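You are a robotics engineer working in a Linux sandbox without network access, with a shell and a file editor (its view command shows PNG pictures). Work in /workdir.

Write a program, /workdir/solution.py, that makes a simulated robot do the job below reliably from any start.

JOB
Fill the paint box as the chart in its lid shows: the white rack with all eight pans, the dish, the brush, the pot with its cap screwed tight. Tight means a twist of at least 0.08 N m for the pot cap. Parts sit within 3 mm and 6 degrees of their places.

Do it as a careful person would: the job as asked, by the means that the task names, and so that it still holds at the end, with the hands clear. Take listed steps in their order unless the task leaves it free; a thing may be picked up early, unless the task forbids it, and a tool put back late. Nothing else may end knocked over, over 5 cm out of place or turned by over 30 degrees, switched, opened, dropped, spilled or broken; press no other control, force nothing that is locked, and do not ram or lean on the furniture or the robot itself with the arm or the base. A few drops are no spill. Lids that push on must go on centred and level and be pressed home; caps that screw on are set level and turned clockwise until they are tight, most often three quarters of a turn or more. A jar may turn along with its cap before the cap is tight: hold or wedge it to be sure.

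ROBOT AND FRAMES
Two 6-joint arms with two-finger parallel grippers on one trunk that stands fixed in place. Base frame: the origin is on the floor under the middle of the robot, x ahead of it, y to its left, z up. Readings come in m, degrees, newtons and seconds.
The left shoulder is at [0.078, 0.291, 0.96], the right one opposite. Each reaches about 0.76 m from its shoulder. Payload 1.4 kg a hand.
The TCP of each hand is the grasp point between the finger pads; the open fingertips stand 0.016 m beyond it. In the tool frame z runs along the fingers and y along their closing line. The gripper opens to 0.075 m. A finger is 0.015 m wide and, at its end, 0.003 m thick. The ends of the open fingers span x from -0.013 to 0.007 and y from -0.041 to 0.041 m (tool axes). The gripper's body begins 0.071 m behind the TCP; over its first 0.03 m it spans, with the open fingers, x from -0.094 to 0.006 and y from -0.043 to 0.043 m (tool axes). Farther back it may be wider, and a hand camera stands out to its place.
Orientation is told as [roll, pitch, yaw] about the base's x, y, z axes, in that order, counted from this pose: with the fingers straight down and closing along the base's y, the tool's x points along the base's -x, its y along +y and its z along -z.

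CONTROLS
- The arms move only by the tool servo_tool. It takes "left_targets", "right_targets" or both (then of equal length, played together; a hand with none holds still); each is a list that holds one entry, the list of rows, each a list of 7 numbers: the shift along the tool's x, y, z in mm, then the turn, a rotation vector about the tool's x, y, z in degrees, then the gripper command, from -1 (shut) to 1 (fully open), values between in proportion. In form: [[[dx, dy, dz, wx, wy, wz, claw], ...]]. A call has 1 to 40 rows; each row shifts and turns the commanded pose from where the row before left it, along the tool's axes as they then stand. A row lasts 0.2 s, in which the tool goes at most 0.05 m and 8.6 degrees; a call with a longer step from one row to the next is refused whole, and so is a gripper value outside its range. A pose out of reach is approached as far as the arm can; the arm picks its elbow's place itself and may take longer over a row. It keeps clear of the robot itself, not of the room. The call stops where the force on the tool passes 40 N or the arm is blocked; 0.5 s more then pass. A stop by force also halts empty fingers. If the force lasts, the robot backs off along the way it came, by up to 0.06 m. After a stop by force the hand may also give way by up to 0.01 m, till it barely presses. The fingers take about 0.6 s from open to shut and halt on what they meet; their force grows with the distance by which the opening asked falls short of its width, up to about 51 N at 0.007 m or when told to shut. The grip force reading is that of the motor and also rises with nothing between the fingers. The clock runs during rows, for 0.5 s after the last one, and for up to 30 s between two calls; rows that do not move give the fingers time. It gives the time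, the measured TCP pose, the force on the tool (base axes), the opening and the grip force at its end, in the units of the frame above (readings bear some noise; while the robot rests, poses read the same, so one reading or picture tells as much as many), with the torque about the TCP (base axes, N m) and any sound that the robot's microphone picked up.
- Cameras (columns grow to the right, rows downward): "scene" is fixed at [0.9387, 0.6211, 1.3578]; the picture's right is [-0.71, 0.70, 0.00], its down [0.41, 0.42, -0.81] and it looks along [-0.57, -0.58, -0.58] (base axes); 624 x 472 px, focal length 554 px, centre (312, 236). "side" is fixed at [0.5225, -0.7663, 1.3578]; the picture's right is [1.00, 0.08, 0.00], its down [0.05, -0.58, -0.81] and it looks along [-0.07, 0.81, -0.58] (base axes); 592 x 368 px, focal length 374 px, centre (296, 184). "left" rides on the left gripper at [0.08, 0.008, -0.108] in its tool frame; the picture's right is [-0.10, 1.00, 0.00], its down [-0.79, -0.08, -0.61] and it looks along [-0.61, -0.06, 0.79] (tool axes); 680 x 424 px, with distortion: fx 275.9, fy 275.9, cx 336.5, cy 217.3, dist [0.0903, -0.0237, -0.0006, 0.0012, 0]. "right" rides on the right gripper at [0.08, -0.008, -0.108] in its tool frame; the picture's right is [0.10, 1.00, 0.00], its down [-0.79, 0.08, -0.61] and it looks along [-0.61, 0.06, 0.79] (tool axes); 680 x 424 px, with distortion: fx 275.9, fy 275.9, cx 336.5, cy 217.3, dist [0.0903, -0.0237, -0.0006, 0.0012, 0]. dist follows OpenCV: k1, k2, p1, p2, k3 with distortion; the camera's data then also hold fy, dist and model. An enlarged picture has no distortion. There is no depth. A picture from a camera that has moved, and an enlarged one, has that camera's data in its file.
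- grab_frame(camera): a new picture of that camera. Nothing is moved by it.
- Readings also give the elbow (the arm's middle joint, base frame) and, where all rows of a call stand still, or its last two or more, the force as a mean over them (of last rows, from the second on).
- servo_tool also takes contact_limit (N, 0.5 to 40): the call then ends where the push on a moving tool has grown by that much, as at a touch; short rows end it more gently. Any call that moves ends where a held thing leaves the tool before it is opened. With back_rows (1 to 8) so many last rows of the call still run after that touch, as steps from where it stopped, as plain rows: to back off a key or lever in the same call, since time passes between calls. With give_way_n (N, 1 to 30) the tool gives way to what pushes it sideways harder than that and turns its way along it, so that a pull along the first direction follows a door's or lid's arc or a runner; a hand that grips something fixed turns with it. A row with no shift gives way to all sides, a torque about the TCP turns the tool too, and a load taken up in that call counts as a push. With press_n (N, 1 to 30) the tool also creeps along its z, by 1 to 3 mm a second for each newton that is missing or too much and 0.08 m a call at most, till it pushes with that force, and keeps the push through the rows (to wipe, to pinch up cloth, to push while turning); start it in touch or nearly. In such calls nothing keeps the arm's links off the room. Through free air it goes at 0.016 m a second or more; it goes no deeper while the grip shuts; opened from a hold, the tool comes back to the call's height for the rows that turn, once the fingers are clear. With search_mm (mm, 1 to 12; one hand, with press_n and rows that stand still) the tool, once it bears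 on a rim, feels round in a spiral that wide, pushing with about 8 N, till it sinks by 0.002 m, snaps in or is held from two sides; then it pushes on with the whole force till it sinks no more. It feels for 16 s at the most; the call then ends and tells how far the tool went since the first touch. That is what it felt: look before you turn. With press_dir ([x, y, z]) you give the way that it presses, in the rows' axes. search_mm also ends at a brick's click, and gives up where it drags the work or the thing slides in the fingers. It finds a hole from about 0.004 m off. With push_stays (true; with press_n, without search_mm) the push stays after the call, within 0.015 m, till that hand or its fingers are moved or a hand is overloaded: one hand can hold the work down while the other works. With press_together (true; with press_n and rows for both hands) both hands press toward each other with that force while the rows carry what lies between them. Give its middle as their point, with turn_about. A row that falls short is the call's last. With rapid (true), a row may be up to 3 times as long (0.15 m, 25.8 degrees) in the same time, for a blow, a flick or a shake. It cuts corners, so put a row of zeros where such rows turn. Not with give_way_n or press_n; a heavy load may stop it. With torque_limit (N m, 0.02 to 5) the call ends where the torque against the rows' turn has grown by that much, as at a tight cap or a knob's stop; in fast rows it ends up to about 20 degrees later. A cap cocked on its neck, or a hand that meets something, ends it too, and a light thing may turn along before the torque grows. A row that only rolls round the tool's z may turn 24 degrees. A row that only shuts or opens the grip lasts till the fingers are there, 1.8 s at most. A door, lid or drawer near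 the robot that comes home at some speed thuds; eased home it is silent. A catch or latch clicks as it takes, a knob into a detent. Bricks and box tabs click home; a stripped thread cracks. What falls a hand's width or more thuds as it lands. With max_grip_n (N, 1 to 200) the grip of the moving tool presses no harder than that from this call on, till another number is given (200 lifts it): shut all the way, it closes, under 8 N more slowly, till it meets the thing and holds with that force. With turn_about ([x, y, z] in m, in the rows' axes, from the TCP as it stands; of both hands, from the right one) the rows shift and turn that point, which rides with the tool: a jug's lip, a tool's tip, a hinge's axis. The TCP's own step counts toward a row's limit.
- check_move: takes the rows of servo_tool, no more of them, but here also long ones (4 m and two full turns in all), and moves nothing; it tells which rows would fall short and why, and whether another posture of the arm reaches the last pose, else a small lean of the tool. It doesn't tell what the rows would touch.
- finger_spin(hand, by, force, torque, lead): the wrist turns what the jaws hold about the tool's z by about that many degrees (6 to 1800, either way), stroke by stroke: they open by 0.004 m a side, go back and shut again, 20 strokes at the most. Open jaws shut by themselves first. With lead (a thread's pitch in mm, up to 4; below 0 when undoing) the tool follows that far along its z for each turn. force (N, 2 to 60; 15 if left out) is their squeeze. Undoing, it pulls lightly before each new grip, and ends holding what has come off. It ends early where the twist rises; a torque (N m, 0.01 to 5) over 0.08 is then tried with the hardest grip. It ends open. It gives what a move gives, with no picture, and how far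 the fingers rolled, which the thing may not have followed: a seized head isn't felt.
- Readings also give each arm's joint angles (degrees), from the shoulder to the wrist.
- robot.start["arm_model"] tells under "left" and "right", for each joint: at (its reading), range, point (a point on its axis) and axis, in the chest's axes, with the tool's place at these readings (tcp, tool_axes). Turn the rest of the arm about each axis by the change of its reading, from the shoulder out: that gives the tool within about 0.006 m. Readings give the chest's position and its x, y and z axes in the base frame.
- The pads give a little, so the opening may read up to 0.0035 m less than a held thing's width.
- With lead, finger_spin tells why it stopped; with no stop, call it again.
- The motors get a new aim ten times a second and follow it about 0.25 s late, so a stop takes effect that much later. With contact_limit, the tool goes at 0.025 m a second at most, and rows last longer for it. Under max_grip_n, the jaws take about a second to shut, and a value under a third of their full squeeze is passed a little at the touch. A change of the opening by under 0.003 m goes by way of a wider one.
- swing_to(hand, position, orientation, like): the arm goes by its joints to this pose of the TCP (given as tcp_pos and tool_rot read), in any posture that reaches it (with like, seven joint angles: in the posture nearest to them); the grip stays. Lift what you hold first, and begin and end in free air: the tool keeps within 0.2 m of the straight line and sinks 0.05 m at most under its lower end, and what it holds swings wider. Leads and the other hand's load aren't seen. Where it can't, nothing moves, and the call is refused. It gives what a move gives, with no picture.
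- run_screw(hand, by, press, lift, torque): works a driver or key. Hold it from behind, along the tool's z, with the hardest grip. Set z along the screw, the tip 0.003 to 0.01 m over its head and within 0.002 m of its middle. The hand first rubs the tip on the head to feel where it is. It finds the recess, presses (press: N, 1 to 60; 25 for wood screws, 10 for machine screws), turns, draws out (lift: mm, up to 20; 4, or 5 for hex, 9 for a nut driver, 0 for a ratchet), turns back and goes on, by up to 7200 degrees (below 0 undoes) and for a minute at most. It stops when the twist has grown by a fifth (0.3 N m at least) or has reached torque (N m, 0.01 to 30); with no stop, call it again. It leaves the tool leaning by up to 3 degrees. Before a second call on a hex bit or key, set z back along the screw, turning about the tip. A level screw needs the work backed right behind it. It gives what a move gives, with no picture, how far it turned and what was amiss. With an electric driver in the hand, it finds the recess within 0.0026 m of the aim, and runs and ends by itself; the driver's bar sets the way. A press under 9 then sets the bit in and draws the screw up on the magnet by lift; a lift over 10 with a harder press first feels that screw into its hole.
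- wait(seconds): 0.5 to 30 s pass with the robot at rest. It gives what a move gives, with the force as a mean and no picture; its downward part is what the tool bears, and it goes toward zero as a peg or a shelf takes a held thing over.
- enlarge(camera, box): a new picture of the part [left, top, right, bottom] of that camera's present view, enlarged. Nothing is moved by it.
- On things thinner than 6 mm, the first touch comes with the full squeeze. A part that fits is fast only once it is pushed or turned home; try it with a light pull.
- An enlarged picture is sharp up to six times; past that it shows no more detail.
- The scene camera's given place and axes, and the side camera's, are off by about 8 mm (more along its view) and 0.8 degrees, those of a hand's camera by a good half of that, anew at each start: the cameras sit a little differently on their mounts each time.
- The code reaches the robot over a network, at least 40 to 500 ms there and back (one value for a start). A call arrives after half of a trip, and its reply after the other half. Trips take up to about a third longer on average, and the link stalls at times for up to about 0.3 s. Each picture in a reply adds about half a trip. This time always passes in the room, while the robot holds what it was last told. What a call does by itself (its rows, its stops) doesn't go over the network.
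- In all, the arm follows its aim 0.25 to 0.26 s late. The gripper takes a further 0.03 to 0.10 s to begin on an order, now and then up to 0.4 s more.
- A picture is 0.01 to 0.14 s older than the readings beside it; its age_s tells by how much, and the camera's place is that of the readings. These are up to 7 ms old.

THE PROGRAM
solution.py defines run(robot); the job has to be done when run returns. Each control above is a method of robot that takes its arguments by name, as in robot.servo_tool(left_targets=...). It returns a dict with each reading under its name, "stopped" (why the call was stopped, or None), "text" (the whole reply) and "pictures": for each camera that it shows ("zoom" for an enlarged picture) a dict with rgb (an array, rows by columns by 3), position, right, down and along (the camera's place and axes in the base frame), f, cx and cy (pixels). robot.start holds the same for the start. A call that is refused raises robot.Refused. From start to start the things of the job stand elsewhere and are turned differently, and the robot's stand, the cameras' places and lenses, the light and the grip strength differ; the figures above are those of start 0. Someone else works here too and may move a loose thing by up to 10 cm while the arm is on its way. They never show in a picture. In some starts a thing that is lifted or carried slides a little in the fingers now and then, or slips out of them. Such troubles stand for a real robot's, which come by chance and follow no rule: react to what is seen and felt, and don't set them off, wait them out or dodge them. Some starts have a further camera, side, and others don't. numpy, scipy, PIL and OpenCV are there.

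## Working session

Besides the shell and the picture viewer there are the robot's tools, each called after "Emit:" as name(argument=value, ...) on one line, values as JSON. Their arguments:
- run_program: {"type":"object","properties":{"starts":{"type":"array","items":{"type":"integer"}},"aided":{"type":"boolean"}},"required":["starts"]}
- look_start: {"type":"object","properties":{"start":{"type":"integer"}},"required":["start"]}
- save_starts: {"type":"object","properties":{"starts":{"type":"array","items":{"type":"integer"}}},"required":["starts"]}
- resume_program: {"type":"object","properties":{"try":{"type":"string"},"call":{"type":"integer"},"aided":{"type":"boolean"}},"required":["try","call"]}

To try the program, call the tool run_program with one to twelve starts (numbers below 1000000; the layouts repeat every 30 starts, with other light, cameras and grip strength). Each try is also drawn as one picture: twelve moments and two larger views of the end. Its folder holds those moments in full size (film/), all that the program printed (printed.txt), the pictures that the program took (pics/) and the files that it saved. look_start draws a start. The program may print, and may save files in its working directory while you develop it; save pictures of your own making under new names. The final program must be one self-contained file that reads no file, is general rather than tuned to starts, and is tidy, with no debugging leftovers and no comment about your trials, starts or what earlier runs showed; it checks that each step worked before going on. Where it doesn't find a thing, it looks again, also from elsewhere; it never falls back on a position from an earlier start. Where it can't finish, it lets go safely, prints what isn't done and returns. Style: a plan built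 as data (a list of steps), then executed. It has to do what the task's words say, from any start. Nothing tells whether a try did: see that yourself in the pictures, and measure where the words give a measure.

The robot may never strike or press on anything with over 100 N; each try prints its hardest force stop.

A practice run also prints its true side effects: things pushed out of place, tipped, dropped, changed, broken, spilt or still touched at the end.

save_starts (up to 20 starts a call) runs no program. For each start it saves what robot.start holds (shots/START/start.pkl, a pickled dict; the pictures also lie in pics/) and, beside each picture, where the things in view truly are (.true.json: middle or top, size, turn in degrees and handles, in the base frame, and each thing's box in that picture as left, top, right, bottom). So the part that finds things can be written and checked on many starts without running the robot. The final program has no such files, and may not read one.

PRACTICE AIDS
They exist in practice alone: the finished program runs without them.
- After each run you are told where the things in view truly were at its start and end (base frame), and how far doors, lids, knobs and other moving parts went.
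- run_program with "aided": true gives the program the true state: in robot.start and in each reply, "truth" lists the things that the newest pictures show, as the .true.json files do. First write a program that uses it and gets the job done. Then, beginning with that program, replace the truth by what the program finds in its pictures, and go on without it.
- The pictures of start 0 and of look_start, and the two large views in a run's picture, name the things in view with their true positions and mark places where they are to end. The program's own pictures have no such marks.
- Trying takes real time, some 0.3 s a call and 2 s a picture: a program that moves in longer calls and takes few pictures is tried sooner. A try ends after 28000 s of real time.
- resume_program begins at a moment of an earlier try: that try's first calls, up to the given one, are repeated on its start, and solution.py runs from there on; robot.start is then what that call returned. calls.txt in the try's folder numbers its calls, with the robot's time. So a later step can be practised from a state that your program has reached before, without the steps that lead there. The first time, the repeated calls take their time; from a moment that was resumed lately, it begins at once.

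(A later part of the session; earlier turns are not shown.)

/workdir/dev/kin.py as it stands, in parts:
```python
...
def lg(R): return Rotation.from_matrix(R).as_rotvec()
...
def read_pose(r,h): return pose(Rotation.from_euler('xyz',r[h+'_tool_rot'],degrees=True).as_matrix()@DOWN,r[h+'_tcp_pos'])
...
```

View /workdir/view/a.png

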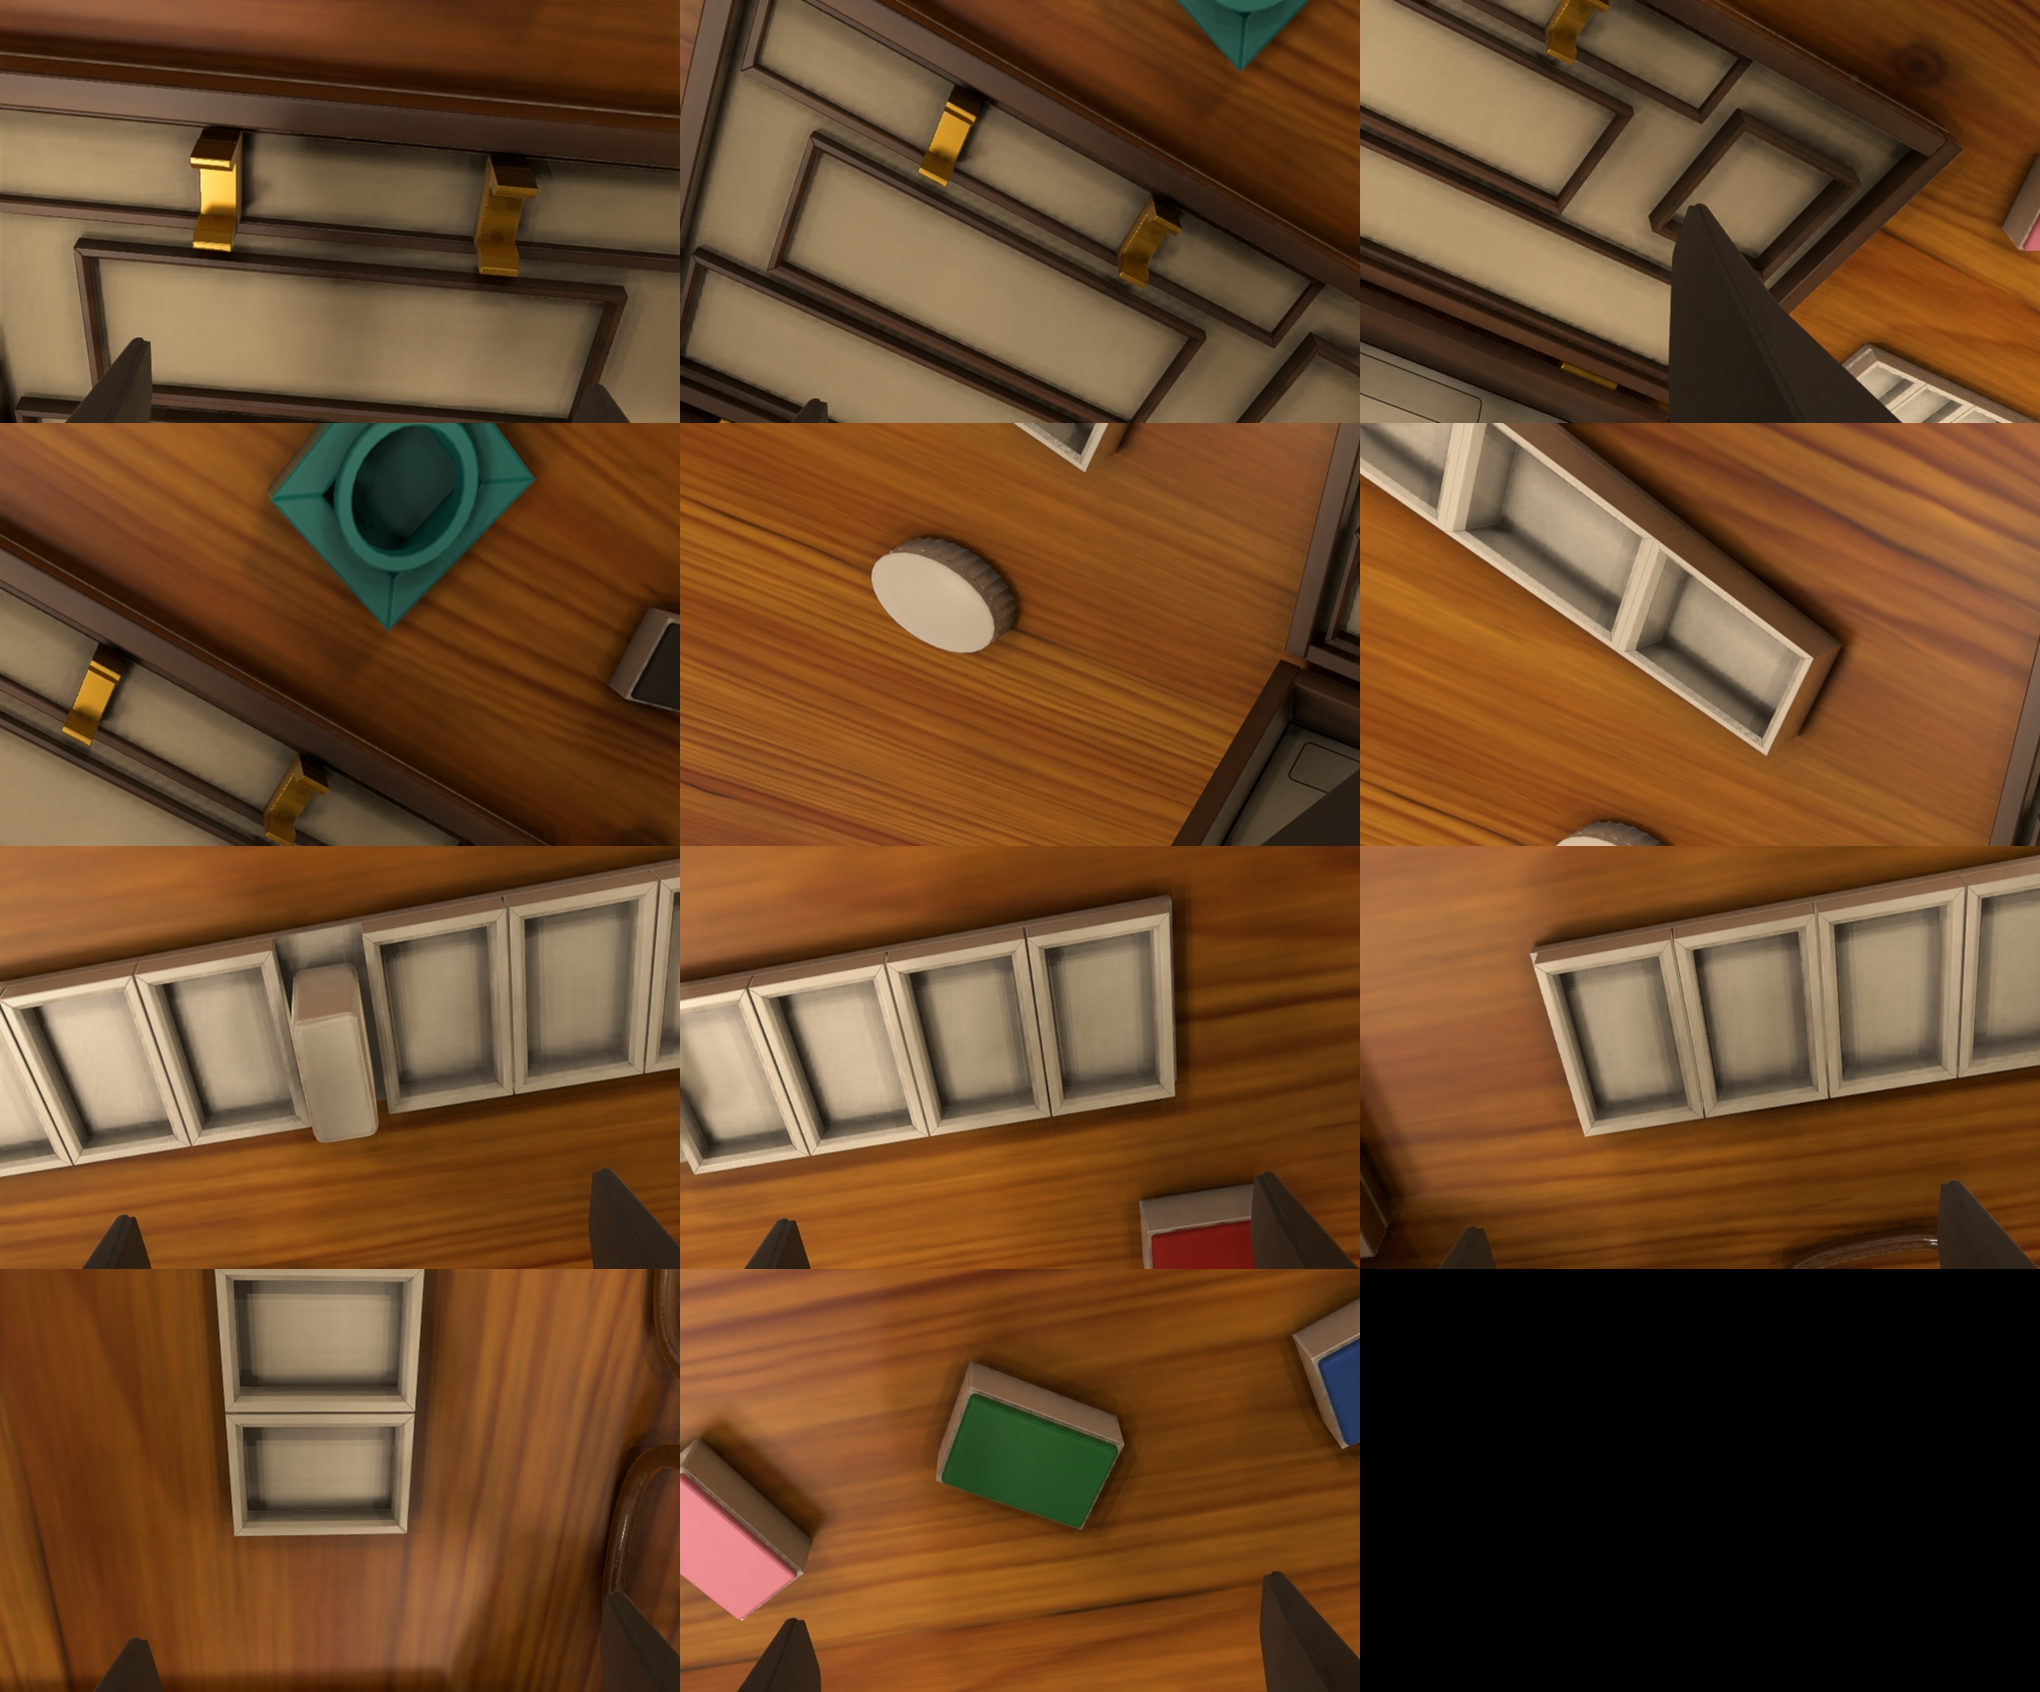

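View /workdir/view/b.png

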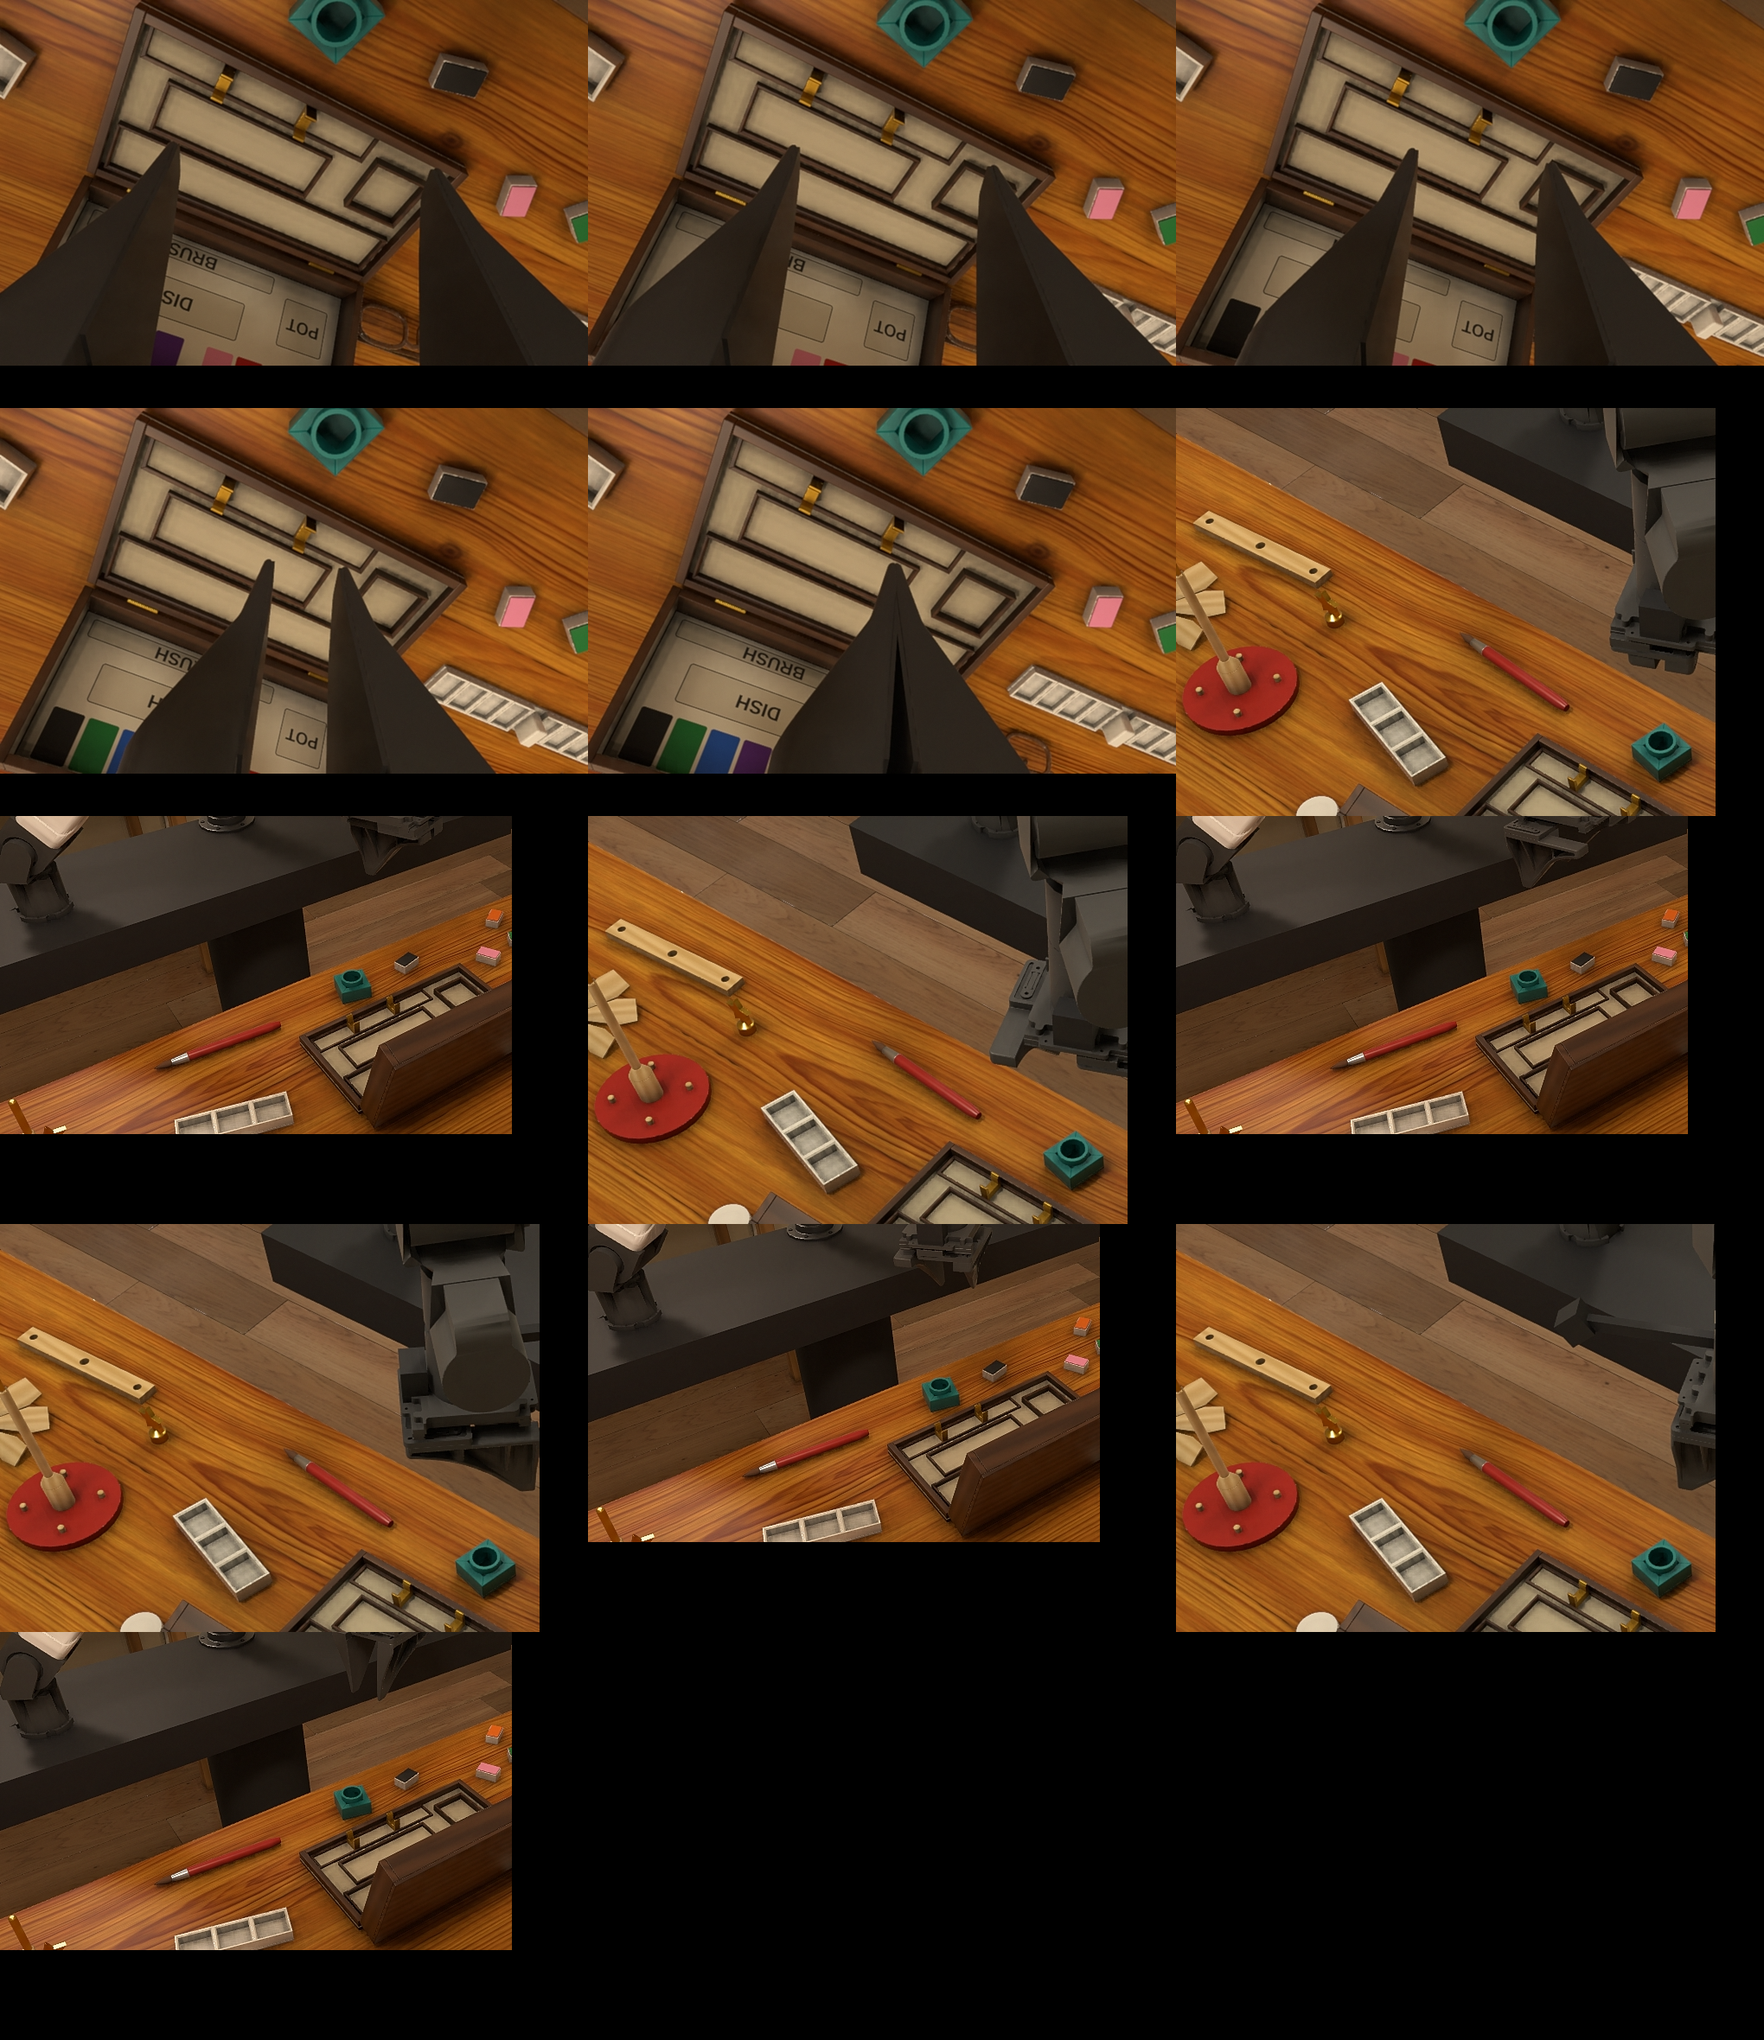

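```bash
cd /workdir; cat > tools/j2.py <<'E'
import sys,pickle; sys.path.insert(0,'dev')
from kin import *
log,pics=pickle.load(open(sys.argv[1]+'/log.pkl','rb'))
std=None
for n,k,r,c in log[:int(sys.argv[2])]:
    if n in('servo_tool','wait'):
        h='left' if 'left_targets' in k else 'right'
        N=read_pose(r,h);T=c[h]
        ex={a:b for a,b in r.items() if not a.startswith(('left_','right_','chest','clock','truth'))}
        print(h,r['clock'],len(k[h+'_targets'][0]),T[:3,3],((N[:3,3]-T[:3,3])*1e3).round(1),np.degrees(lg(N[:3,:3]@T[:3,:3].T)).round(1),r[h+'_joint angles'],ex)
E
python3 tools/j2.py runs/005_start4 24; sed -n 1,22p runs/005_start4/calls.txt | tr '\n' ';'
```

```text
left 1.8 5 [0.35 0.35 0.92] [ 1.1 -3.3  4.8] [-0.2 -0.2  0.1] [-8.0, 15.4, 0.0, 99.6, 64.8, 89.8, -8.0] {'stopped': None, "left joints allow a turn about the tool's z of": [110.0, -130.0]}
right 4.0 6 [ 0.4  -0.1   0.92] [-7.4 -1.8  4.3] [-0.1  0.4  0. ] [27.7, 36.0, 0.0, 69.9, 74.5, 89.9, 27.8] {'stopped': None, "right joints allow a turn about the tool's z of": [90.0, -150.0]}
right 6.5 7 [ 0.4182 -0.014   0.8321] [ 4.6  0.5 10.6] [ 0.7 -0.7  0.1] [35.1, 57.3, 0.0, 50.9, 70.9, 89.8, 35.0] {'stopped': None, "right joints allow a turn about the tool's z of": [80.0, -160.0]}
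right 10.8 20 [ 0.4114 -0.0059  0.8321] [ 5.1 -6.9 70.9] [  0.8  -0.3 -57.7] [37.4, 60.6, 0.0, 30.7, 87.8, 89.9, 15.2] {'stopped': None, 'right hand out of reach, approached as far as the arm can': 'row 8 (row 8: joint 4 at its end (1 is at the shoulder); short by 0.003 m and 6.0 degrees)', "right joints allow a turn about the tool's z of": [100.0, -130.0]}
right 13.9 15 [0.4461 0.1071 0.8271] [ -31.  -120.8   73.6] [ 0.4 -0.2 -7.8] [37.4, 60.4, 0.0, 31.8, 87.4, 89.8, 15.1] {'stopped': None, 'right hand out of reach, approached as far as the arm can': 'row 1 (row 1: joint 4 at its end (1 is at the shoulder); short by 0.018 m and 0.0 degrees)', "right joints allow a turn about the tool's z of": [100.0, -130.0]}
right 16.8 11 [0.3566 0.006  0.8298] [ 57.2 -20.5  70.3] [ 4.5 -8.9 -7.7] [37.4, 60.5, 0.0, 31.7, 87.8, 89.9, 15.1] {'stopped': None, 'right hand out of reach, approached as far as the arm can': 'row 1 (row 1: joint 4 at its end (1 is at the shoulder); short by 0.021 m and 0.0 degrees)', "right joints allow a turn about the tool's z of": [100.0, -130.0]}
right 19.5 17 [ 0.5712 -0.218   0.8276] [-160.5  201.4   80.2] [-1.7  9.7 22.3] [37.4, 58.4, 0.0, 33.9, 87.5, 89.9, 15.1] {'stopped': None, 'right hand out of reach, approached as far as the arm can': 'row 1 (row 1: joint 4 at its end (1 is at the shoulder); short by 0.012 m and 0.0 degrees)', "right joints allow a turn about the tool's z of": [100.0, -130.0]}
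right 22.3 10 [ 0.4712 -0.225   0.8271] [-61.4 207.8  82.2] [ 0.1  0.  22.3] [37.4, 58.5, 0.0, 33.5, 88.0, 89.9, 15.1] {'stopped': None, 'right hand out of reach, approached as far as the arm can': 'row 1 (row 1: joint 4 at its end (1 is at the shoulder); short by 0.023 m and 0.0 degrees)', "right joints allow a turn about the tool's z of": [100.0, -130.0]}
right 25.9 4 [ 0.4  -0.2   0.88] [-62.  177.4  85.5] [ 0.4 -0.4 22.9] [42.7, 37.9, 0.0, 57.2, 84.3, 89.9, 19.8] {'stopped': None, "right joints allow a turn about the tool's z of": [100.0, -140.0]}
right 27.9 5 [ 0.4  -0.2   0.88] [-62.  177.4  85.3] [ 0.4 -0.4 22.9] [42.7, 37.9, 0.0, 57.2, 84.3, 89.9, 19.8] {'stopped': None, "right joints allow a turn about the tool's z of": [100.0, -140.0]}
right 31.0 5 [ 0.4  -0.2   0.88] [-63.5 176.5  85.3] [ 0.4 -0.3 23. ] [42.8, 37.4, 0.0, 58.2, 83.9, 89.9, 19.8] {'stopped': None, "right joints allow a turn about the tool's z of": [100.0, -140.0]}
1 1.8 s servo_tool;2 4.0 s servo_tool;3 6.5 s servo_tool;4 7.0 s grab_frame;5 7.8 s enlarge;6 10.8 s servo_tool;7 11.4 s grab_frame;8 12.2 s enlarge;9 13.9 s servo_tool;10 14.5 s grab_frame;11 15.3 s enlarge;12 16.8 s servo_tool;13 17.3 s grab_frame;14 18.1 s enlarge;15 19.5 s servo_tool;16 20.1 s grab_frame;17 20.9 s enlarge;18 22.3 s servo_tool;19 23.0 s grab_frame;20 23.8 s enlarge;21 25.9 s servo_tool;22 27.9 s servo_tool;
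```

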